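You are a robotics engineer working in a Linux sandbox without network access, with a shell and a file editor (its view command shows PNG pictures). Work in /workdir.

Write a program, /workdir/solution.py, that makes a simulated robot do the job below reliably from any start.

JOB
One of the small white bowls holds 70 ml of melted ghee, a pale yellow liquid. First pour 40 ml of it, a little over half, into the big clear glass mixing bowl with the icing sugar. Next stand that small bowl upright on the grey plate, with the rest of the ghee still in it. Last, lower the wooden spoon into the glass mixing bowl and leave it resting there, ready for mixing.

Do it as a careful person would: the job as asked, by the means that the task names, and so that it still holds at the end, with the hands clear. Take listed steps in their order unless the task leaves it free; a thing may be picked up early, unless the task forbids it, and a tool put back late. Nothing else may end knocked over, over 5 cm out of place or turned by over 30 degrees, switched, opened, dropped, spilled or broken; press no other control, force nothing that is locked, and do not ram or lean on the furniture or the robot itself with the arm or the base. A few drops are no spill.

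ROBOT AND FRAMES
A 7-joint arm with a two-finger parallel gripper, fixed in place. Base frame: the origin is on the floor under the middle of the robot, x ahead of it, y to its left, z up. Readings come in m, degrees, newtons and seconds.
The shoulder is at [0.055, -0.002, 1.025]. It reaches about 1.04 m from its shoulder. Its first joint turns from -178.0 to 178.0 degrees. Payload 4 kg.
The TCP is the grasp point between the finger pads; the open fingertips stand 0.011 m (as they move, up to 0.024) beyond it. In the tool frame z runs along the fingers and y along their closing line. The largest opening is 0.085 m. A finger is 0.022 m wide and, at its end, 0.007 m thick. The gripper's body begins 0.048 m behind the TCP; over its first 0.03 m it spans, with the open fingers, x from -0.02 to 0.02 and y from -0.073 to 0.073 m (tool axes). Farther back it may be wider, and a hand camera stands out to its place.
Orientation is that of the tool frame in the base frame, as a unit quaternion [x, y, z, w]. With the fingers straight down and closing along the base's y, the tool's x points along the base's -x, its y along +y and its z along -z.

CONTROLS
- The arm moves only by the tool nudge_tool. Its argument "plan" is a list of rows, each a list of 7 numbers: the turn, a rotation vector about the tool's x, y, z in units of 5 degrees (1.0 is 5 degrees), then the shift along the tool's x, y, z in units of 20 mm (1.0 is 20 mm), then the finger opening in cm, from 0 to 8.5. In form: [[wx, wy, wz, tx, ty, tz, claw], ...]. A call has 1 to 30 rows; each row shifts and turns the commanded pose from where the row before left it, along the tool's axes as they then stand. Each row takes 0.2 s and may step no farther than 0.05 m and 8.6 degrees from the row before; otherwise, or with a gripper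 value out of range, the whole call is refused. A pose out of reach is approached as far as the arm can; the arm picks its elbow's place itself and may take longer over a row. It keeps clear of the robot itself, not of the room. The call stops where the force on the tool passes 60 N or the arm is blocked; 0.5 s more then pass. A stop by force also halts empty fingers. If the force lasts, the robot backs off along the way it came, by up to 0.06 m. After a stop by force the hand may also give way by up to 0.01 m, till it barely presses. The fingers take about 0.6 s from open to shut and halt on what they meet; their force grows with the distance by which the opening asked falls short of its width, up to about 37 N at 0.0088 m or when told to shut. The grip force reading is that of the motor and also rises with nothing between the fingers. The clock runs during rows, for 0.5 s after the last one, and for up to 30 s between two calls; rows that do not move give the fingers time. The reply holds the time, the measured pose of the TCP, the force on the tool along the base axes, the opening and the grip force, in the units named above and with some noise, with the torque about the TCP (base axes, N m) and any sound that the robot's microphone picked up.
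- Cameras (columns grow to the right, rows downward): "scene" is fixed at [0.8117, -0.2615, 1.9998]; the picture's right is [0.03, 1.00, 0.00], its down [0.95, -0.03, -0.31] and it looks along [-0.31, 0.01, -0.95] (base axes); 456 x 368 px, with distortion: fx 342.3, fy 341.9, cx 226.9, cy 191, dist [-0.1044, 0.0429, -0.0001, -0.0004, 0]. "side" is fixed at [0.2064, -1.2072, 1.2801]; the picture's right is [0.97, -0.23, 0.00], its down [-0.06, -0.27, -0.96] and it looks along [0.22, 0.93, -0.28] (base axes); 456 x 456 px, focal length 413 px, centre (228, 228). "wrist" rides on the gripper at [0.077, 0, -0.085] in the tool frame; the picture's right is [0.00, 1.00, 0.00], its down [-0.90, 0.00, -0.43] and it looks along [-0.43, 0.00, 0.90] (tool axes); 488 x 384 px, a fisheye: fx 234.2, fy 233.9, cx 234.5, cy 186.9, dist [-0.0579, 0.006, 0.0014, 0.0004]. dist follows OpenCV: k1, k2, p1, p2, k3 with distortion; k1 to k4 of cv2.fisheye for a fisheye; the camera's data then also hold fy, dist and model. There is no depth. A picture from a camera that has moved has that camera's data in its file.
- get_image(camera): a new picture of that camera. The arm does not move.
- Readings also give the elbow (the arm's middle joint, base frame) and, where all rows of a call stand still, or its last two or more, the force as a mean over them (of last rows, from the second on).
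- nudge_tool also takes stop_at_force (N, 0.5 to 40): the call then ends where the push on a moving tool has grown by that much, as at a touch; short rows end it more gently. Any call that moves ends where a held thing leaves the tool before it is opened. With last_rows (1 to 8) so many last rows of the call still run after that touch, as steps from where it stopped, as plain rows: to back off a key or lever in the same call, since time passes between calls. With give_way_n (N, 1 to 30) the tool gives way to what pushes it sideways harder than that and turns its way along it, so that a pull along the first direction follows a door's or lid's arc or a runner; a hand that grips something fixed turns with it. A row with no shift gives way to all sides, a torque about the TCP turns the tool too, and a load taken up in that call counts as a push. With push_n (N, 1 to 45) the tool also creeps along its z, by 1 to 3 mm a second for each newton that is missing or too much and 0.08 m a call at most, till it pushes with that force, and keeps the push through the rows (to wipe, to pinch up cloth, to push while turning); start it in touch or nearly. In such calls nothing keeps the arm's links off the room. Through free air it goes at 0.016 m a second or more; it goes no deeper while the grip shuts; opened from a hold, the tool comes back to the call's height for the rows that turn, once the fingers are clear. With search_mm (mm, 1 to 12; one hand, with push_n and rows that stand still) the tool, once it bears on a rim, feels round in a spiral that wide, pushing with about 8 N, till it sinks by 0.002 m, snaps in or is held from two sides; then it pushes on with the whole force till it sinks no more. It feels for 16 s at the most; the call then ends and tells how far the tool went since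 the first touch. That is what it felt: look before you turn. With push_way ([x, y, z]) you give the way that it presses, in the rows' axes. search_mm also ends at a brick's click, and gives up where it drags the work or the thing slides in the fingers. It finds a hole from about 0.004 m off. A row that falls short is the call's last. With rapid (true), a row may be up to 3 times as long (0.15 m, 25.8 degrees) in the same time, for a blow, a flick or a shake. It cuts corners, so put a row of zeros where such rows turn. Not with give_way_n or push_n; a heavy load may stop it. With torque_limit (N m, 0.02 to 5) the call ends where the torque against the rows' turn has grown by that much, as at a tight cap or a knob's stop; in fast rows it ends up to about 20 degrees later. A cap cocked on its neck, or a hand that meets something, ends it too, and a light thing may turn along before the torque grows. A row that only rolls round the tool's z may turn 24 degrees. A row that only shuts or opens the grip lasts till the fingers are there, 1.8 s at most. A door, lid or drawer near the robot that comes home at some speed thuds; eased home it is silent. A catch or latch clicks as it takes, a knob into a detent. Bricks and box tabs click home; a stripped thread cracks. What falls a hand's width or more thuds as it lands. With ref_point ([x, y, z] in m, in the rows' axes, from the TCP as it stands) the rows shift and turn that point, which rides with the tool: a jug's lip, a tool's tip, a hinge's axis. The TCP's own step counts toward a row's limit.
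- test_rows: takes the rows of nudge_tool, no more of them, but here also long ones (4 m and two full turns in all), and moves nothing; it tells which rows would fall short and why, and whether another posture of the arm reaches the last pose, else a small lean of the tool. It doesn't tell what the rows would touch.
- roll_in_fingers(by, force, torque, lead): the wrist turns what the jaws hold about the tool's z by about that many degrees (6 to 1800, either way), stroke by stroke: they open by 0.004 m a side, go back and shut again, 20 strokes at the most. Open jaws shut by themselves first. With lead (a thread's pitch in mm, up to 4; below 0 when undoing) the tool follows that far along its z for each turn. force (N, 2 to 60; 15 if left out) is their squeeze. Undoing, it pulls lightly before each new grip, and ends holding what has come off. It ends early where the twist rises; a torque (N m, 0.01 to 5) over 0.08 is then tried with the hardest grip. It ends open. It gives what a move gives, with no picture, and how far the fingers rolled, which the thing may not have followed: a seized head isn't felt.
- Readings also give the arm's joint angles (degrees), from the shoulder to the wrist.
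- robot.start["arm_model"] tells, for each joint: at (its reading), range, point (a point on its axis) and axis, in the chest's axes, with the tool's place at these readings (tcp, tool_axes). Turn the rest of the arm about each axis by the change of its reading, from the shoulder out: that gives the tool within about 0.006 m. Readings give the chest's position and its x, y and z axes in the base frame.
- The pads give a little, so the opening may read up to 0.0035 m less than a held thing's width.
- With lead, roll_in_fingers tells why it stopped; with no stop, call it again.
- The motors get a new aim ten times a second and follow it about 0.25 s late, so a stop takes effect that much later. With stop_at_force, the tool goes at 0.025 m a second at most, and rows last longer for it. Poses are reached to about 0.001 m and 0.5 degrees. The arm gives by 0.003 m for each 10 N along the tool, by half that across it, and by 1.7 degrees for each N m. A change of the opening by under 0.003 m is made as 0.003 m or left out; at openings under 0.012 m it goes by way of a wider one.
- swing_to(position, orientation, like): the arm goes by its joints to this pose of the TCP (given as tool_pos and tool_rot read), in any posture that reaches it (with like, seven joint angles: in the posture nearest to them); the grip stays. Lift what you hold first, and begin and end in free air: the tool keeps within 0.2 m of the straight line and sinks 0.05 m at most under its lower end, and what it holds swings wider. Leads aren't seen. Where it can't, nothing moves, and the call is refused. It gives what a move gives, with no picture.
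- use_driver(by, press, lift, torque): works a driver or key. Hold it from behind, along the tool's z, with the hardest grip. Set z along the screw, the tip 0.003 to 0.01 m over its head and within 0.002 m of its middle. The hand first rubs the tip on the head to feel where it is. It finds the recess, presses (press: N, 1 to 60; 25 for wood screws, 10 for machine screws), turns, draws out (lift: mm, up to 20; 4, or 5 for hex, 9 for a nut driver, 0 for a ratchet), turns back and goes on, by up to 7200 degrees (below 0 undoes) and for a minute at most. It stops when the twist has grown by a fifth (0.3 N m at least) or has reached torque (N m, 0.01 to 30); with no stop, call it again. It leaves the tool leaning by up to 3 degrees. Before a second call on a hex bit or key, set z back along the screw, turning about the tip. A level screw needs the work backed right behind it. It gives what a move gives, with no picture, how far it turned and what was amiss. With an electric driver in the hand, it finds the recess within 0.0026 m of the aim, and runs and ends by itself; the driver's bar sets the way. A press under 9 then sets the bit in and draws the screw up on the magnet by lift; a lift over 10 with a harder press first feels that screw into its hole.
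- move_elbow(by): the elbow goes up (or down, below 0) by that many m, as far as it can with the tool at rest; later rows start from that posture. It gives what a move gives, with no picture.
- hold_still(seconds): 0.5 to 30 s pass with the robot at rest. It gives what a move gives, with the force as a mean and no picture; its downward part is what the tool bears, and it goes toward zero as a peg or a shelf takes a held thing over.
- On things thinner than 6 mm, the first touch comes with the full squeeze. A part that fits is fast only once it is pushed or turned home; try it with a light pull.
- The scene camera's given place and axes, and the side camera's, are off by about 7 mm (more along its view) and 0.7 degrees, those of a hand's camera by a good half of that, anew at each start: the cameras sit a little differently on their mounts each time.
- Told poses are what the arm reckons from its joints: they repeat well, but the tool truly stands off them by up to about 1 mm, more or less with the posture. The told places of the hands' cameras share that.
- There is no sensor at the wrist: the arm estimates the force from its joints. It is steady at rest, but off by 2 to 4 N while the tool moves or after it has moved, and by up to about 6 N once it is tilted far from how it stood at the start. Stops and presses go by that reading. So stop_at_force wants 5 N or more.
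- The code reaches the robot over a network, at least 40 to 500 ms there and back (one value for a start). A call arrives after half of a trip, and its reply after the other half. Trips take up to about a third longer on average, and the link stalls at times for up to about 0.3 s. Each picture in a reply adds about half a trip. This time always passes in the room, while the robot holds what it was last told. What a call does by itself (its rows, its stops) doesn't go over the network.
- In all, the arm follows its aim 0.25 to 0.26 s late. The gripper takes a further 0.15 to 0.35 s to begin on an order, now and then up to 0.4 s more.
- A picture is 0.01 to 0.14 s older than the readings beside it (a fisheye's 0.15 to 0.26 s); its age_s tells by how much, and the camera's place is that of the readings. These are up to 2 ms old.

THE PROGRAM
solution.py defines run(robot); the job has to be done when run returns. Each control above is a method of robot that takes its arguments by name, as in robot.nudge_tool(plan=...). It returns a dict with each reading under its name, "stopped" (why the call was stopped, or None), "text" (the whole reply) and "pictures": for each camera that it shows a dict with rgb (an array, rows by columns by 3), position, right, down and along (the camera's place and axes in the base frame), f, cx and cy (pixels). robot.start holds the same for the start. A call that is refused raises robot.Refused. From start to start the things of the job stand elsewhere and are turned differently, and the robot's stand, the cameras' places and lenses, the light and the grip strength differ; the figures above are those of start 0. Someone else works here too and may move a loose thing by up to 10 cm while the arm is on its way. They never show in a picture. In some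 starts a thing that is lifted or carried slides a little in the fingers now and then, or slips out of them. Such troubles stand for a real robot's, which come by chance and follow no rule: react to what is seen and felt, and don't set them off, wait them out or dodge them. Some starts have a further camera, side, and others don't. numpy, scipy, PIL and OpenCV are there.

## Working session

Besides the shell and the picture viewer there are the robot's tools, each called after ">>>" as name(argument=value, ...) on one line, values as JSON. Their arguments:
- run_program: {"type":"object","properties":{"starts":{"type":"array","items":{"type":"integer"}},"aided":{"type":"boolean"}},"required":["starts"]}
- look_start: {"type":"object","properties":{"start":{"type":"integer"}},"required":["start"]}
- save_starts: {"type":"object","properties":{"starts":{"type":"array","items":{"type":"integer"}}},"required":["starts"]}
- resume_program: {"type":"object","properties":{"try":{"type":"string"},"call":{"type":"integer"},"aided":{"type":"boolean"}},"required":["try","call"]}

Start 0 reads:
time_s: 0.0
tool_pos: [0.1344, -0.3509, 1.1848]
tool_rot: [0.001, 1.0, 0.0, 0.0]
ft_force: [0.0, 0.0, 0.0]
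moment: [0.0, 0.0, 0.0]
width: 0.0852
grasp_force: 0.2
joint angles: [-66.1, 6.4, 14.4, 74.3, -1.6, 99.5, -99.9]
elbow: [0.0741, -0.047, 1.4431]
chest position: [0.0001, -0.0001, 1.0248]
chest axes: [[1.0, -0.0002, 0.0], [0.0002, 1.0, 0.0], [0.0, 0.0, 1.0]]
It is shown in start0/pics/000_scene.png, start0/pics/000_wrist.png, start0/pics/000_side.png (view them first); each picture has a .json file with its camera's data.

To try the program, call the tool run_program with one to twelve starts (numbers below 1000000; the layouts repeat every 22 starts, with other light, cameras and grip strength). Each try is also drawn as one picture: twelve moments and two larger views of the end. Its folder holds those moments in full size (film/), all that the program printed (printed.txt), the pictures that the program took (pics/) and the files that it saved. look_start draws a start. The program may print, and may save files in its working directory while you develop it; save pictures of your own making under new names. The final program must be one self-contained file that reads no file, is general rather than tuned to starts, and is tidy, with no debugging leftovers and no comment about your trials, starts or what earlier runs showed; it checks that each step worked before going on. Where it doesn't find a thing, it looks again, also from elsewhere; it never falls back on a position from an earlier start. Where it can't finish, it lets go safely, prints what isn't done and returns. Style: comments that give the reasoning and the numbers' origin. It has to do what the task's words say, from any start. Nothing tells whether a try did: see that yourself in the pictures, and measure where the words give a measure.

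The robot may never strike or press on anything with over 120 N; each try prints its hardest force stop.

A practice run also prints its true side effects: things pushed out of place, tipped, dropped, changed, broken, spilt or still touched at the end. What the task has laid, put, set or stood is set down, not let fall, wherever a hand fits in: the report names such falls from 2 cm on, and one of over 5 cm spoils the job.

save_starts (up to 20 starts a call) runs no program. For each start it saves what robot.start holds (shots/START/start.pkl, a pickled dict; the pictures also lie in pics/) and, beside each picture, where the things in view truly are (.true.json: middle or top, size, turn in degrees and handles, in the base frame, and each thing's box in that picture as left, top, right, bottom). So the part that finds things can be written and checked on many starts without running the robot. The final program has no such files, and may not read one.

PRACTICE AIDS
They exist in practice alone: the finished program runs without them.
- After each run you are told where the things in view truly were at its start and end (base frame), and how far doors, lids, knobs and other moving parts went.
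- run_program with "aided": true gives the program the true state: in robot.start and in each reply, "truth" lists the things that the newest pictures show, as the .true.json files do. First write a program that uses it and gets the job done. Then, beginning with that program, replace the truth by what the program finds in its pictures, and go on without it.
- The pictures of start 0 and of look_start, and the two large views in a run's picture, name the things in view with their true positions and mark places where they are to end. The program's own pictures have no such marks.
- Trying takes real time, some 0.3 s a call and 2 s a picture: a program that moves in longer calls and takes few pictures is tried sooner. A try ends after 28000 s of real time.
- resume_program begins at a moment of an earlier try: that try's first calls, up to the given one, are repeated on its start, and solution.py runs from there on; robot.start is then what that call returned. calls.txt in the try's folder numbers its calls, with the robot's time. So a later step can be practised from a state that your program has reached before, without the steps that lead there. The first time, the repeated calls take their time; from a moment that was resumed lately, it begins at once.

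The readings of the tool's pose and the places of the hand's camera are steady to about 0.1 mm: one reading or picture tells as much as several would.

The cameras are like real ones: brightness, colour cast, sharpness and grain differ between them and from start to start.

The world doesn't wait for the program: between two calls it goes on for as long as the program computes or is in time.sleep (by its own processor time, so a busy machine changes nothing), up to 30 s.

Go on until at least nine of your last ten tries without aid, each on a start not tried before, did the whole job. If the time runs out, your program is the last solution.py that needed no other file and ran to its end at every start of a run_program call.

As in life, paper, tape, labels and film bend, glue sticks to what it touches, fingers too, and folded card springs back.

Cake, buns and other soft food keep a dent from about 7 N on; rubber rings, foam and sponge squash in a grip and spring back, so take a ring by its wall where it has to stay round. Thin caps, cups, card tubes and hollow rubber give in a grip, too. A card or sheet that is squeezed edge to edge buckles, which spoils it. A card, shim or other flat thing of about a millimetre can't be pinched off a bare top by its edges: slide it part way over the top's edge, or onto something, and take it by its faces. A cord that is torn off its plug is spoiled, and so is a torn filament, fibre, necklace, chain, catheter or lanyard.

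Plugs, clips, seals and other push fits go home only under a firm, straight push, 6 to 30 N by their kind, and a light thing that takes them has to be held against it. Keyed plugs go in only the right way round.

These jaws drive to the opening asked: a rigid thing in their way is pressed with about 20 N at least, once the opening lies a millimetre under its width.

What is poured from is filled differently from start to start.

```bash
cd /workdir; ls -laR . | head -50; cat start0/pics/*.json; nproc; free -g; python3 -c "import cv2, scipy, numpy; print(cv2.__version__, scipy.__version__, numpy.__version__)"; pip list 2>/dev/null
```

```text
.:
total 16
drwxr-xr-x  4 agent agent 4096 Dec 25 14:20 .
drwxr-xr-x 22 root  root  4096 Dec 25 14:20 ..
drwxr-xr-x  2 agent agent 4096 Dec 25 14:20 pics
drwxr-xr-x  3 agent agent 4096 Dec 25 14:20 start0

./pics:
total 8
drwxr-xr-x 2 agent agent 4096 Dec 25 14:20 .
drwxr-xr-x 4 agent agent 4096 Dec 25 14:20 ..

./start0:
total 12
drwxr-xr-x 3 agent agent 4096 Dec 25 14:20 .
drwxr-xr-x 4 agent agent 4096 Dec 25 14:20 ..
drwxr-xr-x 2 agent agent 4096 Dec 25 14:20 pics

./start0/pics:
total 800
drwxr-xr-x 2 agent agent   4096 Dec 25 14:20 .
drwxr-xr-x 3 agent agent   4096 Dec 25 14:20 ..
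-rw-r--r-- 1 agent agent    275 Jan  1  1970 000_scene.json
-rw-r--r-- 1 agent agent 273553 Jan  1  1970 000_scene.png
-rw-r--r-- 1 agent agent    198 Jan  1  1970 000_side.json
-rw-r--r-- 1 agent agent 288772 Jan  1  1970 000_side.png
-rw-r--r-- 1 agent agent    273 Jan  1  1970 000_wrist.json
-rw-r--r-- 1 agent agent 233286 Jan  1  1970 000_wrist.png
{"position": [0.8117, -0.2615, 1.9998], "right": [0.0285, 0.9996, 0.0], "down": [0.9496, -0.027, -0.3123], "along": [-0.3122, 0.0089, -0.95], "f": 342.3, "cx": 226.9, "cy": 191.0, "fy": 341.9, "dist": [-0.1044, 0.0429, -0.0001, -0.0004, 0], "model": "radial", "age_s": 0.126}{"position": [0.2064, -1.2072, 1.2801], "right": [0.9731, -0.2303, 0.0], "down": [-0.0649, -0.2744, -0.9594], "along": [0.221, 0.9336, -0.2819], "f": 413.1, "cx": 228.0, "cy": 228.0, "age_s": 0.119}{"position": [0.0574, -0.3525, 1.2696], "right": [0.0023, 1.0, -0.0012], "down": [0.9031, -0.0016, 0.4295], "along": [0.4295, -0.0021, -0.9031], "f": 234.2, "cx": 234.5, "cy": 186.9, "fy": 233.9, "dist": [-0.0579, 0.006, 0.0014, 0.0004], "model": "fisheye", "age_s": 0.239}2
               total        used        free      shared  buff/cache   available
Mem:               3           0           3           0           0           3
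Swap:              0           0           0
4.12.0 1.16.1 2.3.5
```

View /workdir/start0/pics/000_scene.png

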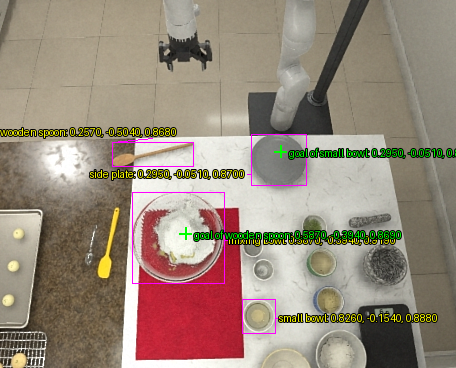

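View /workdir/start0/pics/000_wrist.png

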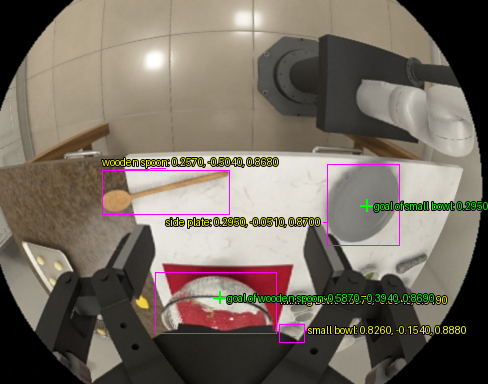

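View /workdir/start0/pics/000_side.png

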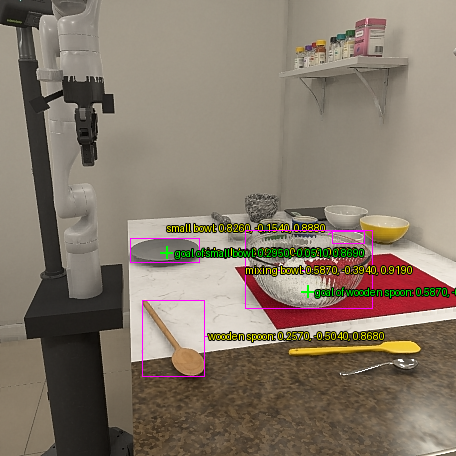

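>>> save_starts(starts=[0,1,2,3,4,5,6,7,8,9,10,11,12,13,14,15,16,17,18,19])

```text
shots/0: start.pkl, pics/000_scene.true.json, pics/000_wrist.true.json, pics/000_side.true.json
shots/1: start.pkl, pics/000_scene.true.json, pics/000_wrist.true.json, pics/000_side.true.json
shots/2: start.pkl, pics/000_scene.true.json, pics/000_wrist.true.json, pics/000_side.true.json
shots/3: start.pkl, pics/000_scene.true.json, pics/000_wrist.true.json, pics/000_side.true.json
shots/4: start.pkl, pics/000_scene.true.json, pics/000_wrist.true.json, pics/000_side.true.json
shots/5: start.pkl, pics/000_scene.true.json, pics/000_wrist.true.json, pics/000_side.true.json
shots/6: start.pkl, pics/000_scene.true.json, pics/000_wrist.true.json, pics/000_side.true.json
shots/7: start.pkl, pics/000_scene.true.json, pics/000_wrist.true.json, pics/000_side.true.json
shots/8: start.pkl, pics/000_scene.true.json, pics/000_wrist.true.json, pics/000_side.true.json
shots/9: start.pkl, pics/000_scene.true.json, pics/000_wrist.true.json, pics/000_side.true.json
shots/10: start.pkl, pics/000_scene.true.json, pics/000_wrist.true.json, pics/000_side.true.json
shots/11: start.pkl, pics/000_scene.true.json, pics/000_wrist.true.json, pics/000_side.true.json
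shots/12: start.pkl, pics/000_scene.true.json, pics/000_wrist.true.json, pics/000_side.true.json
shots/13: start.pkl, pics/000_scene.true.json, pics/000_wrist.true.json, pics/000_side.true.json
shots/14: start.pkl, pics/000_scene.true.json, pics/000_wrist.true.json, pics/000_side.true.json
shots/15: start.pkl, pics/000_scene.true.json, pics/000_wrist.true.json, pics/000_side.true.json
shots/16: start.pkl, pics/000_scene.true.json, pics/000_wrist.true.json, pics/000_side.true.json
shots/17: start.pkl, pics/000_scene.true.json, pics/000_wrist.true.json, pics/000_side.true.json
shots/18: start.pkl, pics/000_scene.true.json, pics/000_wrist.true.json, pics/000_side.true.json
shots/19: start.pkl, pics/000_scene.true.json, pics/000_wrist.true.json, pics/000_side.true.json
```

>>> save_starts(starts=[20,21,22,23,24,25,26,27,28,29,30,31,32,33,34,35,36,37,38,39])

```text
shots/20: start.pkl, pics/000_scene.true.json, pics/000_wrist.true.json, pics/000_side.true.json
shots/21: start.pkl, pics/000_scene.true.json, pics/000_wrist.true.json, pics/000_side.true.json
shots/22: start.pkl, pics/000_scene.true.json, pics/000_wrist.true.json, pics/000_side.true.json
shots/23: start.pkl, pics/000_scene.true.json, pics/000_wrist.true.json, pics/000_side.true.json
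shots/24: start.pkl, pics/000_scene.true.json, pics/000_wrist.true.json, pics/000_side.true.json
shots/25: start.pkl, pics/000_scene.true.json, pics/000_wrist.true.json, pics/000_side.true.json
shots/26: start.pkl, pics/000_scene.true.json, pics/000_wrist.true.json, pics/000_side.true.json
shots/27: start.pkl, pics/000_scene.true.json, pics/000_wrist.true.json, pics/000_side.true.json
shots/28: start.pkl, pics/000_scene.true.json, pics/000_wrist.true.json, pics/000_side.true.json
shots/29: start.pkl, pics/000_scene.true.json, pics/000_wrist.true.json, pics/000_side.true.json
shots/30: start.pkl, pics/000_scene.true.json, pics/000_wrist.true.json, pics/000_side.true.json
shots/31: start.pkl, pics/000_scene.true.json, pics/000_wrist.true.json, pics/000_side.true.json
shots/32: start.pkl, pics/000_scene.true.json, pics/000_wrist.true.json, pics/000_side.true.json
shots/33: start.pkl, pics/000_scene.true.json, pics/000_wrist.true.json, pics/000_side.true.json
shots/34: start.pkl, pics/000_scene.true.json, pics/000_wrist.true.json, pics/000_side.true.json
shots/35: start.pkl, pics/000_scene.true.json, pics/000_wrist.true.json, pics/000_side.true.json
shots/36: start.pkl, pics/000_scene.true.json, pics/000_wrist.true.json, pics/000_side.true.json
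shots/37: start.pkl, pics/000_scene.true.json, pics/000_wrist.true.json, pics/000_side.true.json
shots/38: start.pkl, pics/000_scene.true.json, pics/000_wrist.true.json, pics/000_side.true.json
shots/39: start.pkl, pics/000_scene.true.json, pics/000_wrist.true.json, pics/000_side.true.json
```

```bash
cd /workdir; ls shots/0 shots/0/pics shots/1/pics; cat shots/0/pics/000_scene.true.json; echo; python3 -c "
import pickle
d=pickle.load(open('shots/0/start.pkl','rb'))
for k,v in d.items():
    if k=='pictures':
        for c,p in v.items(): print(c,{a:(b if a!='rgb' else b.shape) for a,b in p.items()})
    else: print(k,v)
"
```

```text
shots/0:
pics
start.pkl

shots/0/pics:
000_scene.json
000_scene.png
000_scene.true.json
000_side.json
000_side.png
000_side.true.json
000_wrist.json
000_wrist.png
000_wrist.true.json

shots/1/pics:
000_scene.json
000_scene.png
000_scene.true.json
000_side.json
000_side.png
000_side.true.json
000_wrist.json
000_wrist.png
000_wrist.true.json
{"time_s": 0.0, "things": [{"name": "small bowl", "centre": [0.826, -0.154, 0.888], "size": [0.095, 0.093, 0.056], "yaw": 180.0, "tilt": 0, "foot_top_z": [0.86, 0.916], "box": [242, 299, 275, 333]}, {"name": "mixing bowl", "centre": [0.587, -0.394, 0.919], "size": [0.28, 0.28, 0.115], "yaw": -175.0, "tilt": 0, "foot_top_z": [0.862, 0.977], "box": [132, 192, 224, 283]}, {"name": "side plate", "centre": [0.295, -0.051, 0.87], "size": [0.2, 0.197, 0.02], "yaw": -19.0, "tilt": 0, "foot_top_z": [0.86, 0.88], "box": [251, 134, 306, 185]}, {"name": "wooden spoon", "centre": [0.257, -0.504, 0.868], "size": [0.299, 0.048, 0.016], "yaw": -76.0, "tilt": 0, "foot_top_z": [0.86, 0.876], "handles": [[0.243, -0.446, 0.866]], "box": [112, 142, 193, 166]}]}
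stopped None
text time_s: 0.0
tool_pos: [0.1344, -0.3509, 1.1848]
tool_rot: [0.001, 1.0, 0.0, 0.0]
ft_force: [0.0, 0.0, 0.0]
moment: [0.0, 0.0, 0.0]
width: 0.0852
grasp_force: 0.2
joint angles: [-66.1, 6.4, 14.4, 74.3, -1.6, 99.5, -99.9]
elbow: [0.0741, -0.047, 1.4431]
chest position: [0.0001, -0.0001, 1.0248]
chest axes: [[1.0, -0.0002, 0.0], [0.0002, 1.0, 0.0], [0.0, 0.0, 1.0]]
time_s 0.0
tool_pos [0.1344, -0.3509, 1.1848]
tool_rot [0.001, 1.0, 0.0, 0.0]
ft_force [0.0, 0.0, 0.0]
moment [0.0, 0.0, 0.0]
width 0.0852
grasp_force 0.2
joint angles [-66.1, 6.4, 14.4, 74.3, -1.6, 99.5, -99.9]
elbow [0.0741, -0.047, 1.4431]
chest position [0.0001, -0.0001, 1.0248]
chest axes [[1.0, -0.0002, 0.0], [0.0002, 1.0, 0.0], [0.0, 0.0, 1.0]]
scene {'position': array([ 0.8117, -0.2615,  1.9998]), 'right': array([0.0285, 0.9996, 0.    ]), 'down': array([ 0.9496, -0.027 , -0.3123]), 'along': array([-0.3122,  0.0089, -0.95  ]), 'f': 342.3, 'cx': 226.9, 'cy': 191.0, 'fy': 341.9, 'dist': array([-1.044e-01,  4.290e-02, -1.000e-04, -4.000e-04,  0.000e+00]), 'model': 'radial', 'age_s': 0.126, 'rgb': (368, 456, 3)}
wrist {'position': array([ 0.0574, -0.3525,  1.2696]), 'right': array([ 0.0023,  1.    , -0.0012]), 'down': array([ 0.9031, -0.0016,  0.4295]), 'along': array([ 0.4295, -0.0021, -0.9031]), 'f': 234.2, 'cx': 234.5, 'cy': 186.9, 'fy': 233.9, 'dist': array([-0.0579,  0.006 ,  0.0014,  0.0004]), 'model': 'fisheye', 'age_s': 0.239, 'rgb': (384, 488, 3)}
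side {'position': array([ 0.2064, -1.2072,  1.2801]), 'right': array([ 0.9731, -0.2303,  0.    ]), 'down': array([-0.0649, -0.2744, -0.9594]), 'along': array([ 0.221 ,  0.9336, -0.2819]), 'f': 413.1, 'cx': 228.0, 'cy': 228.0, 'age_s': 0.119, 'rgb': (456, 456, 3)}
arm_model {'at': [-66.11, 6.39, 14.35, 74.31, -1.6, 99.47, -99.94], 'range': [[-175.0, 175.0], [-126.0, 126.0], [-175.0, 175.0], [2.0, 145.0], [-175.0, 175.0], [-117.0, 117.0], [-175.0, 175.0]], 'point': [[0.06, 0.0, -0.1284], [0.0551, -0.0022, 0.0], [0.0587, -0.0262, 0.2091], [0.0745, -0.0465, 0.418], [0.1161, -0.248, 0.4522], [0.1342, -0.3509, 0.4696], [0.1344, -0.3509, 0.3022]], 'axis': [[0.0, 0.0, 1.0], [0.9144, 0.4049, 0.0], [-0.0451, 0.1018, -0.9938], [0.9856, 0.1671, -0.0276], [-0.1693, 0.9717, -0.1649], [0.9852, 0.1717, -0.0001], [0.0, 0.0004, 1.0]], 'slides': [False, False, False, False, False, False, False], 'tcp': [0.1344, -0.351, 0.1601], 'tool_axes': [[-1.0, 0.001, 0.0], [0.001, 1.0, -0.0004], [0.0, -0.0004, -1.0]]}
```

```bash
cd /workdir; mkdir -p dev view; python3 -c "
import pickle,json
for s in range(40):
    d=pickle.load(open(f'shots/{s}/start.pkl','rb'))
    t=json.load(open(f'shots/{s}/pics/000_scene.true.json'))['things']
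    print(s,list(d['pictures']),d['tool_pos'],d['chest position'],d['pictures']['scene']['position'],d['pictures']['scene']['rgb'].shape,d['pictures']['scene']['f'],d['pictures']['wrist']['rgb'].shape,d['pictures']['wrist']['f'])
    print('    ',' | '.join(f\"{x['name'][:6]} {x['centre']} {x['size']} {x['yaw']}\" for x in t))
"
python3 -c "
import pickle,cv2,numpy as np
for k in range(2):
  ims=[]
  for s in range(12*k,12*k+12):
    d=pickle.load(open(f'shots/{s}/start.pkl','rb'))
    im=cv2.resize(d['pictures']['scene']['rgb'][...,::-1],(456,368)).copy()
    cv2.putText(im,str(s),(5,20),0,0.7,(0,255,0),2)
    ims.append(im)
  cv2.imwrite(f'view/m{k}.png',np.vstack([np.hstack(ims[i*4:i*4+4]) for i in range(3)]))
"
```

```text
0 ['scene', 'wrist', 'side'] [0.1344, -0.3509, 1.1848] [0.0001, -0.0001, 1.0248] [ 0.8117 -0.2615  1.9998] (368, 456, 3) 342.3 (384, 488, 3) 234.2
     small  [0.826, -0.154, 0.888] [0.095, 0.093, 0.056] 180.0 | mixing [0.587, -0.394, 0.919] [0.28, 0.28, 0.115] -175.0 | side p [0.295, -0.051, 0.87] [0.2, 0.197, 0.02] -19.0 | wooden [0.257, -0.504, 0.868] [0.299, 0.048, 0.016] -76.0
1 ['scene', 'wrist', 'side'] [0.3741, -0.0435, 1.1847] [0.0, -0.0001, 1.0248] [ 0.2226 -0.2456  1.9977] (368, 456, 3) 332.2 (384, 488, 3) 234.2
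     small  [0.798, -0.245, 0.888] [0.095, 0.093, 0.056] 67.0 | mixing [0.746, -0.475, 0.919] [0.28, 0.28, 0.115] 88.0 | side p [0.312, -0.204, 0.87] [0.2, 0.197, 0.02] 106.0 | wooden [0.411, -0.516, 0.869] [0.299, 0.048, 0.016] 163.0 | dish o [0.55, -0.05, 0.875] [0.085, 0.083, 0.03] -90.0 | pestle [0.53, 0.15, 0.879] [0.151, 0.039, 0.039] -82.0 | rameki [0.67, -0.04, 0.883] [0.09, 0.088, 0.046] -90.0 | pinch  [0.613, -0.261, 0.881] [0.064, 0.063, 0.042] -90.0
2 ['scene', 'wrist', 'side'] [0.3704, -0.0668, 1.2189] [-0.0002, -0.0001, 1.0249] [ 0.5521 -0.2346  2.0297] (368, 456, 3) 336.0 (384, 488, 3) 234.2
     small  [0.803, -0.169, 0.888] [0.095, 0.093, 0.056] 108.0 | mixing [0.663, -0.5, 0.919] [0.28, 0.28, 0.115] -12.0 | side p [0.326, -0.144, 0.87] [0.2, 0.197, 0.02] 89.0 | wooden [0.306, -0.521, 0.868] [0.299, 0.048, 0.016] -138.0 | dish o [0.55, -0.05, 0.875] [0.085, 0.083, 0.03] -90.0 | pestle [0.53, 0.15, 0.879] [0.151, 0.039, 0.039] -82.0
3 ['scene', 'wrist', 'side'] [0.3731, 0.0498, 1.1851] [-0.0001, -0.0002, 1.0248] [0.6911 0.0822 2.0048] (368, 456, 3) 295.5 (384, 488, 3) 234.2Traceback (most recent call last):
  File "<string>", line 7, in <module>
    print('    ',' | '.join(f"{x['name'][:6]} {x['centre']} {x['size']} {x['yaw']}" for x in t))
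                 ~~~~~~~~~~^^^^^^^^^^^^^^^^^^^^^^^^^^^^^^^^^^^^^^^^^^^^^^^^^^^^^^^^^^^^^^^^^^^^
  File "<string>", line 7, in <genexpr>
    print('    ',' | '.join(f"{x['name'][:6]} {x['centre']} {x['size']} {x['yaw']}" for x in t))
                                                             ~^^^^^^^^
KeyError: 'size'
```

View /workdir/view/m0.png

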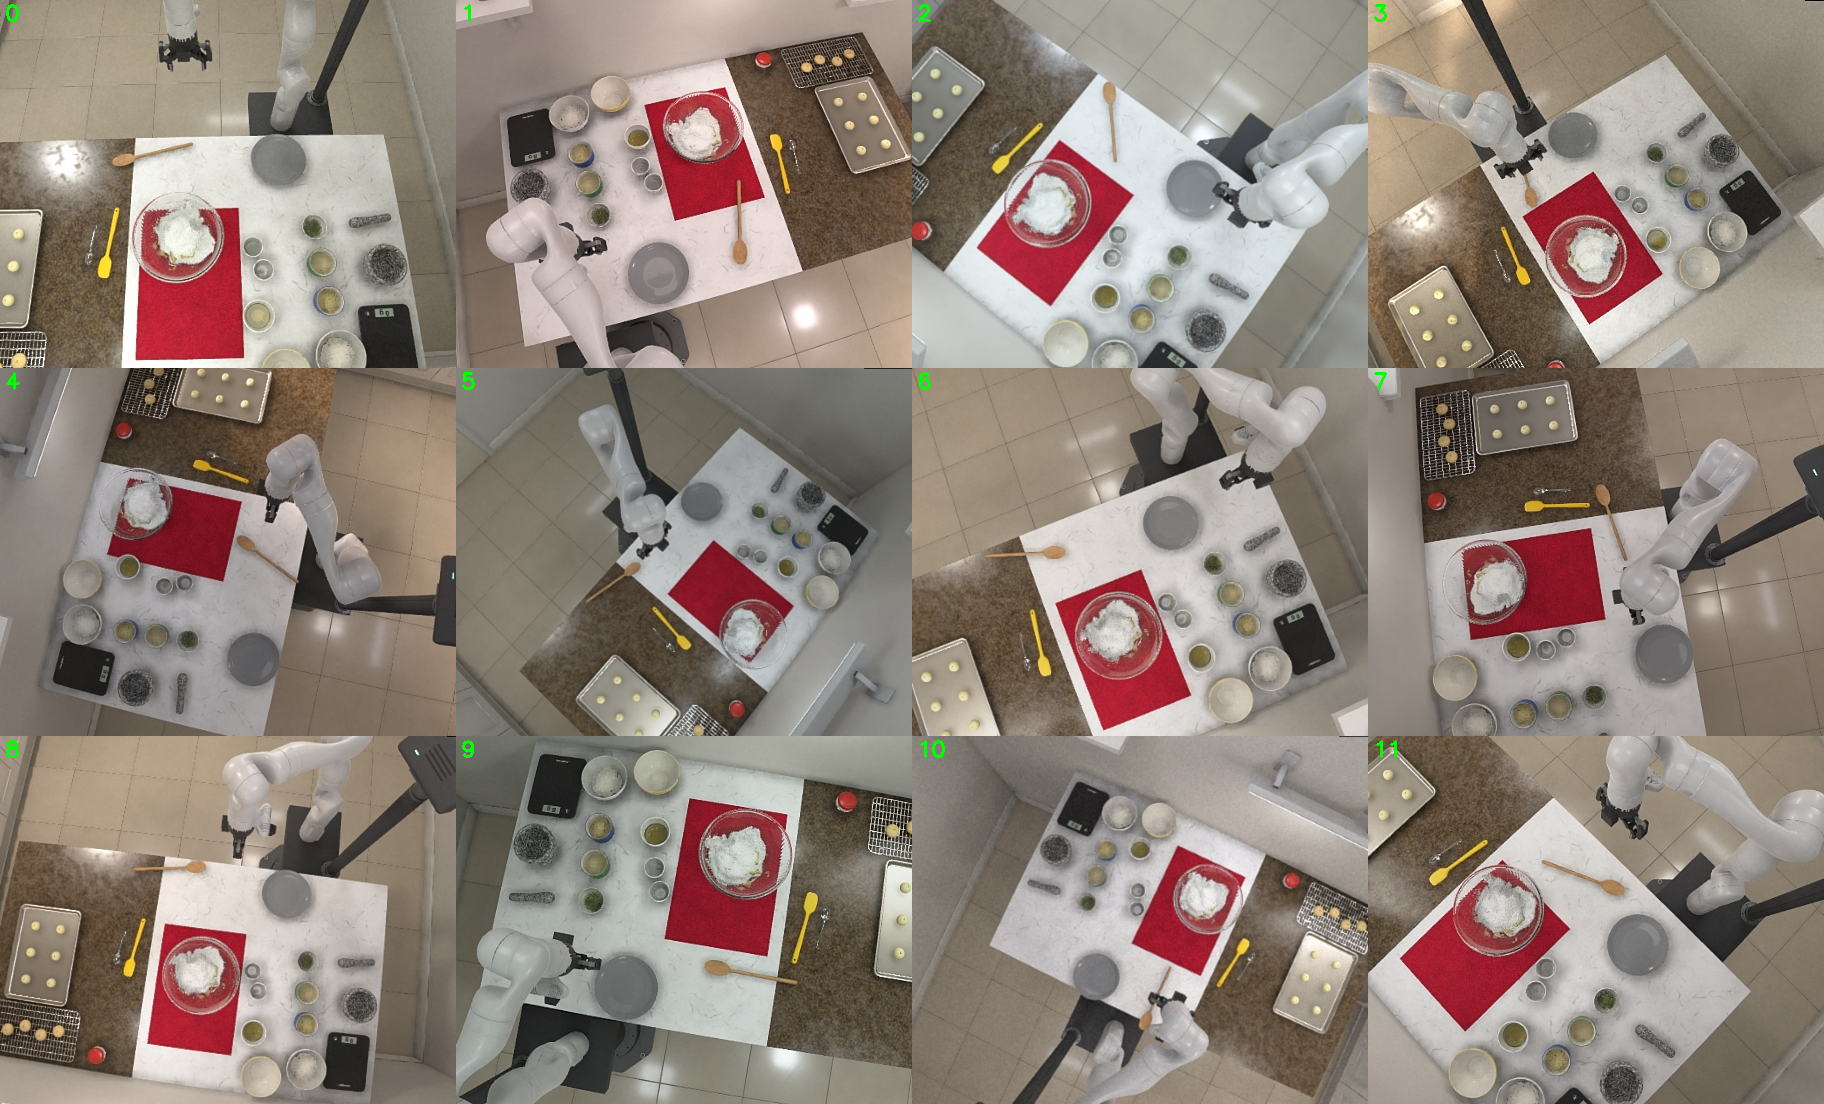

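View /workdir/view/m1.png

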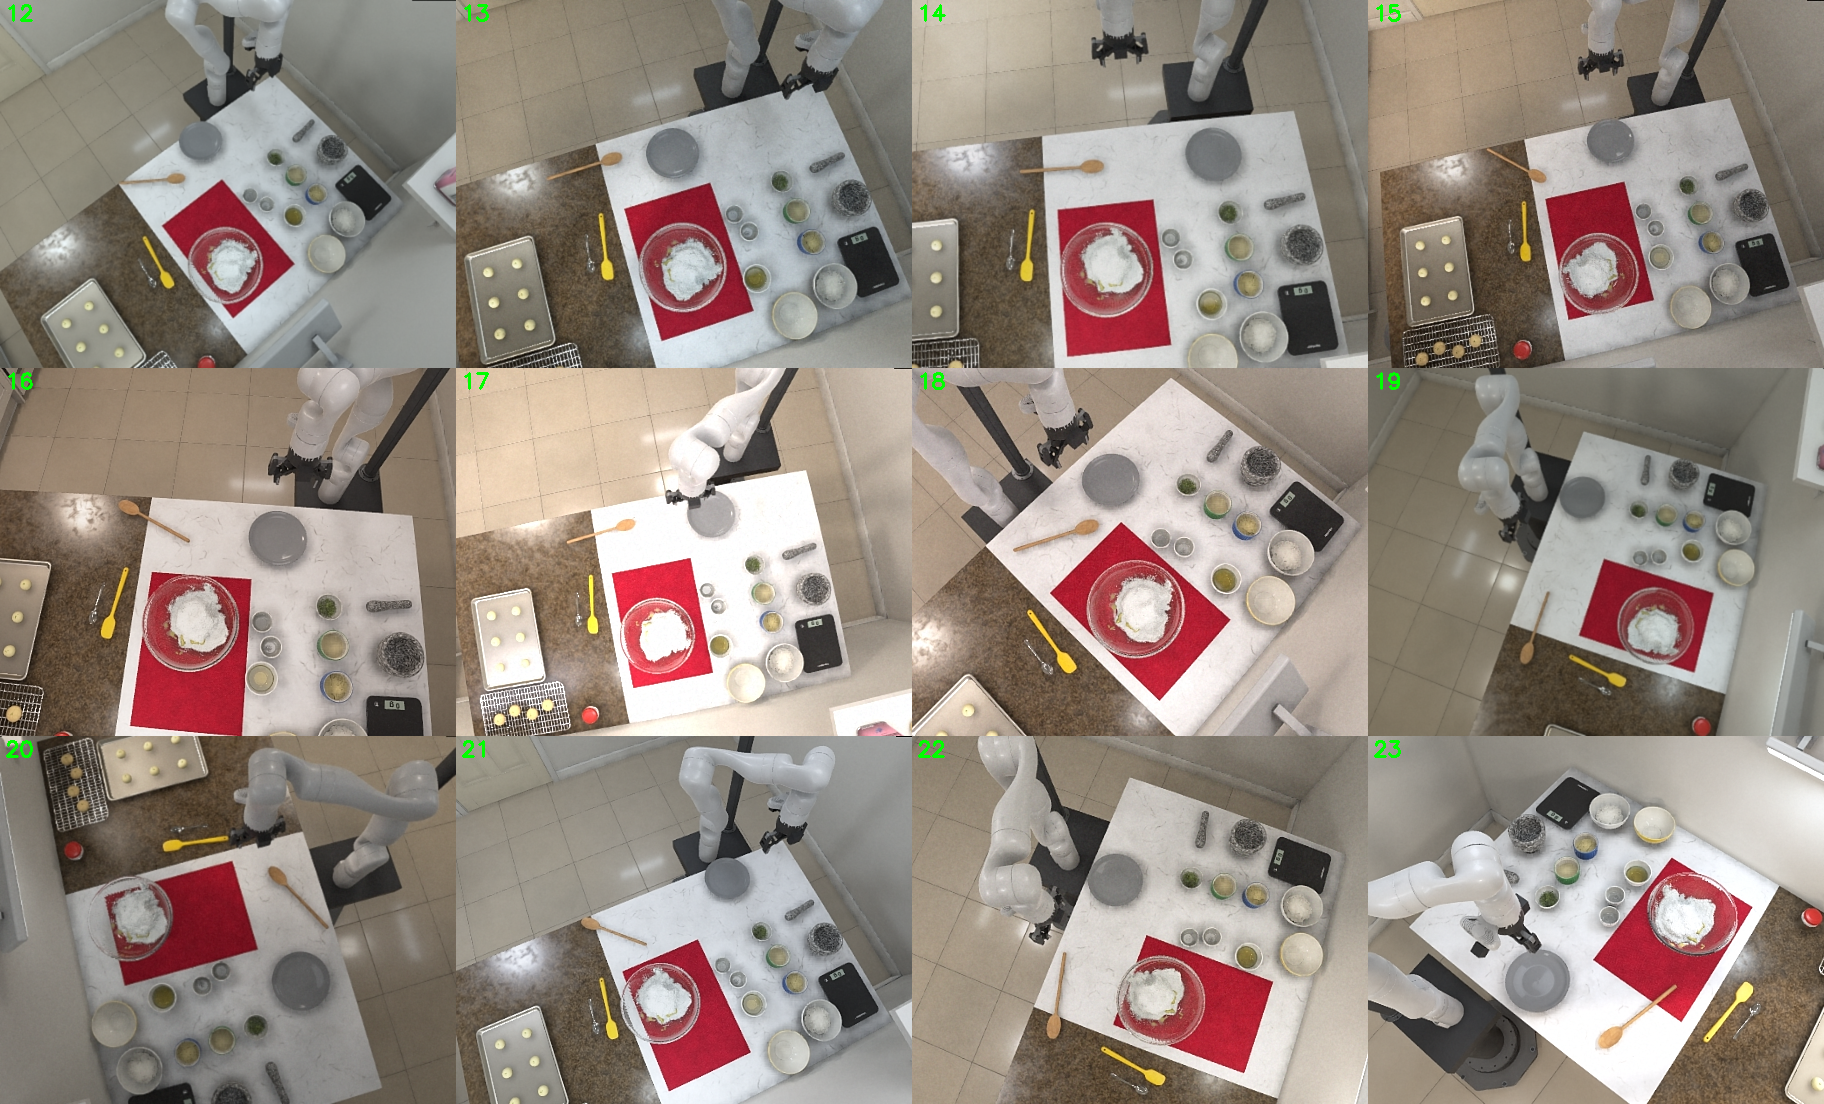

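```bash
cd /workdir; python3 -c "
import pickle,json
allt={}
for s in range(40):
    d=pickle.load(open(f'shots/{s}/start.pkl','rb'))
    t={}
    for c in d['pictures']:
        for x in json.load(open(f'shots/{s}/pics/000_{c}.true.json'))['things']:
            t[x['name']]=x
            allt.setdefault(x['name'],[]).append((s,x))
    f=lambda n:(t[n]['centre'][:2],t[n]['yaw']) if n in t else None
    print(s,len(d['pictures']),d['tool_pos'],d['chest position'][2],f('small bowl'),f('mixing bowl'),f('side plate'),f('wooden spoon'))
for n,l in allt.items():
    print(n,len(l),l[0], set(tuple(x.get('centre',[])) for s,x in l) if len(set(tuple(x.get('centre',[])) for s,x in l))<6 else '', set(tuple(x.get('size',[])) for s,x in l))
"
```

```text
0 3 [0.1344, -0.3509, 1.1848] 1.0248 ([0.826, -0.154], 180.0) ([0.587, -0.394], -175.0) ([0.295, -0.051], -19.0) ([0.257, -0.504], -76.0)
1 3 [0.3741, -0.0435, 1.1847] 1.0248 ([0.798, -0.245], 67.0) ([0.746, -0.475], 88.0) ([0.312, -0.204], 106.0) ([0.411, -0.516], 163.0)
2 3 [0.3704, -0.0668, 1.2189] 1.0249 ([0.803, -0.169], 108.0) ([0.663, -0.5], -12.0) ([0.326, -0.144], 89.0) ([0.306, -0.521], -138.0)
3 3 [0.3731, 0.0498, 1.1851] 1.0248 ([0.78, 0.3], -128.0) ([0.682, 0.049], 105.0) ([0.248, 0.262], 90.0) ([0.271, 0.014], -15.0)
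4 3 [0.3737, -0.0449, 1.2056] 1.0249 ([0.839, 0.231], -159.0) ([0.854, -0.005], -81.0) ([0.292, 0.463], 93.0) ([0.319, 0.077], -24.0)
5 3 [0.3526, -0.1304, 1.1844] 1.0248 ([0.81, 0.21], 173.0) ([0.854, -0.129], -97.0) ([0.309, 0.208], -154.0) ([0.249, -0.354], 76.0)
6 3 [0.3763, 0.0208, 1.2272] 1.0249 ([0.83, -0.223], -93.0) ([0.65, -0.45], -90.0) ([0.354, -0.139], 72.0) ([0.263, -0.673], 71.0)
7 3 [0.3529, 0.2944, 1.1843] 1.0247 ([0.731, 0.395], -90.0) ([0.795, 0.167], 169.0) ([0.24, 0.497], -53.0) ([0.34, 0.009], -80.0)
8 3 [0.3737, 0.2678, 1.1857] 1.0247 ([0.23, 0.892], 15.0) ([0.45, 0.7], 0.0) ([0.16, 0.339], 118.0) ([0.646, 0.29], -171.0)
9 3 [0.3703, -0.072, 1.185] 1.0247 ([0.799, -0.165], -78.0) ([0.757, -0.452], 95.0) ([0.299, -0.159], -148.0) ([0.406, -0.538], 89.0)
10 3 [0.3625, -0.1003, 1.1849] 1.0249 ([0.851, 0.238], -85.0) ([0.765, -0.105], 72.0) ([0.278, 0.174], -75.0) ([0.304, -0.098], -179.0)
11 3 [0.2061, -0.3141, 1.1847] 1.0247 ([0.832, -0.128], -177.0) ([0.588, -0.431], -92.0) ([0.351, -0.057], 1.0) ([0.318, -0.347], 114.0)
12 3 [0.3747, -0.0353, 1.2264] 1.0249 ([0.799, -0.175], -169.0) ([0.769, -0.524], 87.0) ([0.265, -0.261], 179.0) ([0.279, -0.547], 55.0)
13 3 [0.3755, 0.0239, 1.2219] 1.0248 ([0.845, -0.212], 71.0) ([0.731, -0.438], 89.0) ([0.322, -0.351], -24.0) ([0.273, -0.686], 90.0)
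14 3 [0.2074, -0.3139, 1.2215] 1.0247 ([0.885, -0.112], -96.0) ([0.742, -0.423], -180.0) ([0.385, -0.02], 129.0) ([0.376, -0.558], 87.0)
15 3 [0.171, -0.3348, 1.1848] 1.0249 ([0.798, -0.242], -48.0) ([0.8, -0.483], -90.0) ([0.286, -0.315], 81.0) ([0.298, -0.727], 48.0)
16 3 [0.3062, -0.2172, 1.2158] 1.0247 ([0.78, -0.255], -90.0) ([0.639, -0.472], 180.0) ([0.322, -0.219], 153.0) ([0.288, -0.651], -116.0)
17 3 [0.364, -0.28, 1.1845] 1.0247 ([0.889, -0.254], -8.0) ([0.79, -0.483], 80.0) ([0.358, -0.181], 152.0) ([0.345, -0.646], 95.0)
18 3 [0.3079, 0.216, 1.2164] 1.0246 ([0.802, 0.327], 179.0) ([0.664, 0.066], 98.0) ([0.288, 0.336], -102.0) ([0.299, 0.062], 61.0)
19 3 [0.2063, -0.3145, 1.2244] 1.0247 ([0.811, -0.118], 108.0) ([0.734, -0.459], -17.0) ([0.298, -0.017], 62.0) ([0.298, -0.602], -89.0)
20 3 [-0.019, -0.376, 1.1848] 1.0247 ([0.323, -0.774], 125.0) ([0.048, -0.802], 169.0) ([0.393, -0.31], -169.0) ([0.112, -0.231], -153.0)
21 3 [0.3704, 0.0664, 1.2182] 1.0246 ([0.793, -0.17], -9.0) ([0.652, -0.483], -177.0) ([0.271, -0.018], -82.0) ([0.304, -0.557], -134.0)
22 3 [0.2347, -0.2938, 1.1849] 1.0249 ([0.826, -0.154], 180.0) ([0.587, -0.394], -175.0) ([0.295, -0.051], -19.0) ([0.257, -0.504], -76.0)
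23 3 [0.3291, -0.1823, 1.1847] 1.0248 ([0.798, -0.245], 67.0) ([0.746, -0.475], 88.0) ([0.312, -0.204], 106.0) ([0.411, -0.516], 163.0)
24 3 [0.283, -0.2481, 1.1845] 1.0248 ([0.803, -0.169], 108.0) ([0.663, -0.5], -12.0) ([0.326, -0.144], 89.0) ([0.306, -0.521], -138.0)
25 3 [0.3127, -0.2083, 1.2324] 1.0247 ([0.78, 0.3], -128.0) ([0.682, 0.049], 105.0) ([0.248, 0.262], 90.0) ([0.271, 0.014], -15.0)
26 3 [0.365, 0.2827, 1.1851] 1.0249 ([0.839, 0.231], -159.0) ([0.854, -0.005], -81.0) ([0.292, 0.463], 93.0) ([0.319, 0.077], -24.0)
27 3 [0.3837, -0.2529, 1.1849] 1.0248 ([0.81, 0.21], 173.0) ([0.854, -0.129], -97.0) ([0.309, 0.208], -154.0) ([0.249, -0.354], 76.0)
28 3 [0.0731, -0.3687, 1.1861] 1.0246 ([0.83, -0.223], -93.0) ([0.65, -0.45], -90.0) ([0.354, -0.139], 72.0) ([0.263, -0.673], 71.0)
29 3 [0.2385, 0.2909, 1.1847] 1.0246 ([0.731, 0.395], -90.0) ([0.795, 0.167], 169.0) ([0.24, 0.497], -53.0) ([0.34, 0.009], -80.0)
30 3 [0.1098, 0.3597, 1.1857] 1.0249 ([0.23, 0.892], 15.0) ([0.45, 0.7], 0.0) ([0.16, 0.339], 118.0) ([0.646, 0.29], -171.0)
31 3 [0.3699, -0.0685, 1.2089] 1.0249 ([0.799, -0.165], -78.0) ([0.757, -0.452], 95.0) ([0.299, -0.159], -148.0) ([0.406, -0.538], 89.0)
32 3 [0.374, -0.0379, 1.1847] 1.0248 ([0.851, 0.238], -85.0) ([0.765, -0.105], 72.0) ([0.278, 0.174], -75.0) ([0.304, -0.098], -179.0)
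33 3 [0.3719, 0.0599, 1.1842] 1.0249 ([0.832, -0.128], -177.0) ([0.588, -0.431], -92.0) ([0.351, -0.057], 1.0) ([0.318, -0.347], 114.0)
34 3 [0.2452, -0.2852, 1.185] 1.0247 ([0.799, -0.175], -169.0) ([0.769, -0.524], 88.0) ([0.265, -0.261], 179.0) ([0.279, -0.547], 55.0)
35 3 [0.2487, -0.2828, 1.1846] 1.0248 ([0.845, -0.212], 71.0) ([0.731, -0.438], 89.0) ([0.322, -0.351], -24.0) ([0.273, -0.686], 90.0)
36 3 [0.359, 0.1128, 1.2291] 1.025 ([0.885, -0.112], -96.0) ([0.742, -0.423], -180.0) ([0.385, -0.02], 129.0) ([0.376, -0.558], 87.0)
37 3 [0.3716, -0.0586, 1.1848] 1.0249 ([0.798, -0.242], -48.0) ([0.8, -0.483], -90.0) ([0.286, -0.315], 81.0) ([0.298, -0.727], 48.0)
38 3 [0.2191, -0.3058, 1.2143] 1.0248 ([0.78, -0.255], -90.0) ([0.639, -0.472], 180.0) ([0.322, -0.219], 153.0) ([0.288, -0.651], -116.0)
39 3 [0.3285, -0.1839, 1.1851] 1.0249 ([0.889, -0.254], -8.0) ([0.79, -0.483], 80.0) ([0.358, -0.181], 152.0) ([0.345, -0.646], 95.0)
small bowl 120 (0, {'name': 'small bowl', 'centre': [0.826, -0.154, 0.888], 'size': [0.095, 0.093, 0.056], 'yaw': 180.0, 'tilt': 0, 'foot_top_z': [0.86, 0.916], 'box': [242, 299, 275, 333]})  {(0.095, 0.093, 0.056)}
mixing bowl 120 (0, {'name': 'mixing bowl', 'centre': [0.587, -0.394, 0.919], 'size': [0.28, 0.28, 0.115], 'yaw': -175.0, 'tilt': 0, 'foot_top_z': [0.862, 0.977], 'box': [132, 192, 224, 283]})  {(0.28, 0.28, 0.115)}
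side plate 120 (0, {'name': 'side plate', 'centre': [0.295, -0.051, 0.87], 'size': [0.2, 0.197, 0.02], 'yaw': -19.0, 'tilt': 0, 'foot_top_z': [0.86, 0.88], 'box': [251, 134, 306, 185]})  {(0.2, 0.197, 0.02)}
wooden spoon 120 (0, {'name': 'wooden spoon', 'centre': [0.257, -0.504, 0.868], 'size': [0.299, 0.048, 0.016], 'yaw': -76.0, 'tilt': 0, 'foot_top_z': [0.86, 0.876], 'handles': [[0.243, -0.446, 0.866]], 'box': [112, 142, 193, 166]})  {(0.299, 0.048, 0.016)}
dish of chopped pistachios 45 (1, {'name': 'dish of chopped pistachios', 'centre': [0.55, -0.05, 0.875], 'size': [0.085, 0.083, 0.03], 'yaw': -90.0, 'tilt': 0, 'foot_top_z': [0.86, 0.89], 'box': [130, 203, 154, 228]})  {(0.085, 0.083, 0.03)}
pestle 30 (1, {'name': 'pestle', 'centre': [0.53, 0.15, 0.879], 'size': [0.151, 0.039, 0.039], 'yaw': -82.0, 'tilt': 0, 'foot_top_z': [0.86, 0.899], 'handles': [[0.526, 0.18, 0.876]]}) {(0.53, 0.2, 0.879), (0.58, 0.2, 0.879), (0.53, 0.15, 0.879)} {(0.151, 0.039, 0.039)}
ramekin of semolina 12 (1, {'name': 'ramekin of semolina', 'centre': [0.67, -0.04, 0.883], 'size': [0.09, 0.088, 0.046], 'yaw': -90.0, 'tilt': 0, 'foot_top_z': [0.86, 0.906], 'box': [119, 170, 147, 197]}) {(0.67, -0.04, 0.883), (0.67, 0.01, 0.883)} {(0.09, 0.088, 0.046)}
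pinch bowl 33 (1, {'name': 'pinch bowl', 'centre': [0.613, -0.261, 0.881], 'size': [0.064, 0.063, 0.042], 'yaw': -90.0, 'tilt': 0, 'foot_top_z': [0.86, 0.902], 'box': [188, 173, 207, 193]})  {(0.064, 0.063, 0.042)}
spatula 18 (3, {'name': 'spatula', 'centre': [0.53, -0.185, 0.864], 'size': [0.24, 0.04, 0.009], 'yaw': -8.0, 'tilt': 3, 'foot_top_z': [0.858, 0.87], 'box': [133, 227, 162, 285]}) {(0.58, -0.335, 0.864), (0.58, -0.235, 0.864), (0.53, -0.185, 0.864), (-0.185, -0.53, 0.864)} {(0.24, 0.04, 0.009)}
place mat 6 (3, {'name': 'place mat', 'centre': [0.66, 0.084, 0.861], 'corners': [[0.9, -0.083, 0.862], [0.9, 0.25, 0.862], [0.42, 0.251, 0.862], [0.42, -0.082, 0.862]], 'top_z': 0.862, 'own_corners': [[0.42, 0.251, 0.862], [0.42, -0.082, 0.862], [0.9, -0.083, 0.862], [0.9, 0.25, 0.862]], 'lies_open': 1.0, 'box': [154, 172, 295, 324]}) {(0.084, -0.66, 0.861), (0.66, 0.084, 0.861)} {()}
fluted ramekin 6 (7, {'name': 'fluted ramekin', 'centre': [0.637, 0.42, 0.879], 'size': [0.066, 0.065, 0.038], 'yaw': -90.0, 'tilt': 0, 'foot_top_z': [0.86, 0.898], 'box': [168, 272, 188, 292]}) {(0.637, 0.42, 0.879), (0.687, 0.27, 0.879)} {(0.066, 0.065, 0.038)}
teaspoon 9 (20, {'name': 'teaspoon', 'centre': [-0.245, -0.54, 0.867], 'size': [0.14, 0.029, 0.014], 'yaw': -95.0, 'tilt': 0, 'foot_top_z': [0.86, 0.874], 'handles': [[-0.243, -0.521, 0.867]], 'box': [170, 88, 208, 98]}) {(0.54, -0.245, 0.867), (-0.245, -0.54, 0.867), (0.59, -0.395, 0.867)} {(0.14, 0.029, 0.014)}
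mortar 3 (33, {'name': 'mortar', 'centre': [0.69, 0.2, 0.905], 'size': [0.13, 0.127, 0.09], 'yaw': -90.0, 'tilt': 0, 'foot_top_z': [0.86, 0.95], 'box': [287, 70, 327, 110]}) {(0.69, 0.2, 0.905)} {(0.13, 0.127, 0.09)}
```

```bash
cd /workdir; python3 -c "
import pickle,cv2,numpy as np,json
ims=[]
for s in range(40):
    d=pickle.load(open(f'shots/{s}/start.pkl','rb'))
    t=[x for x in json.load(open(f'shots/{s}/pics/000_scene.true.json'))['things'] if x['name']=='small bowl'][0]
    b=t['box'];cx,cy=(b[0]+b[2])//2,(b[1]+b[3])//2
    im=cv2.copyMakeBorder(d['pictures']['scene']['rgb'][...,::-1],30,30,30,30,0)[cy+6:cy+54,cx+6:cx+54]
    im=cv2.resize(im,(192,192),interpolation=cv2.INTER_CUBIC)
    cv2.putText(im,str(s),(5,20),0,0.7,(0,255,0),2)
    ims.append(im)
cv2.imwrite('view/a.png',np.vstack([np.hstack(ims[i*8:i*8+8]) for i in range(5)]))
ims=[]
for s in range(8):
    d=pickle.load(open(f'shots/{s}/start.pkl','rb'))
    ims.append(d['pictures']['side']['rgb'][...,::-1])
cv2.imwrite('view/b.png',np.vstack([np.hstack(ims[i*4:i*4+4]) for i in range(2)]))
"
```

```text
(no output)
```

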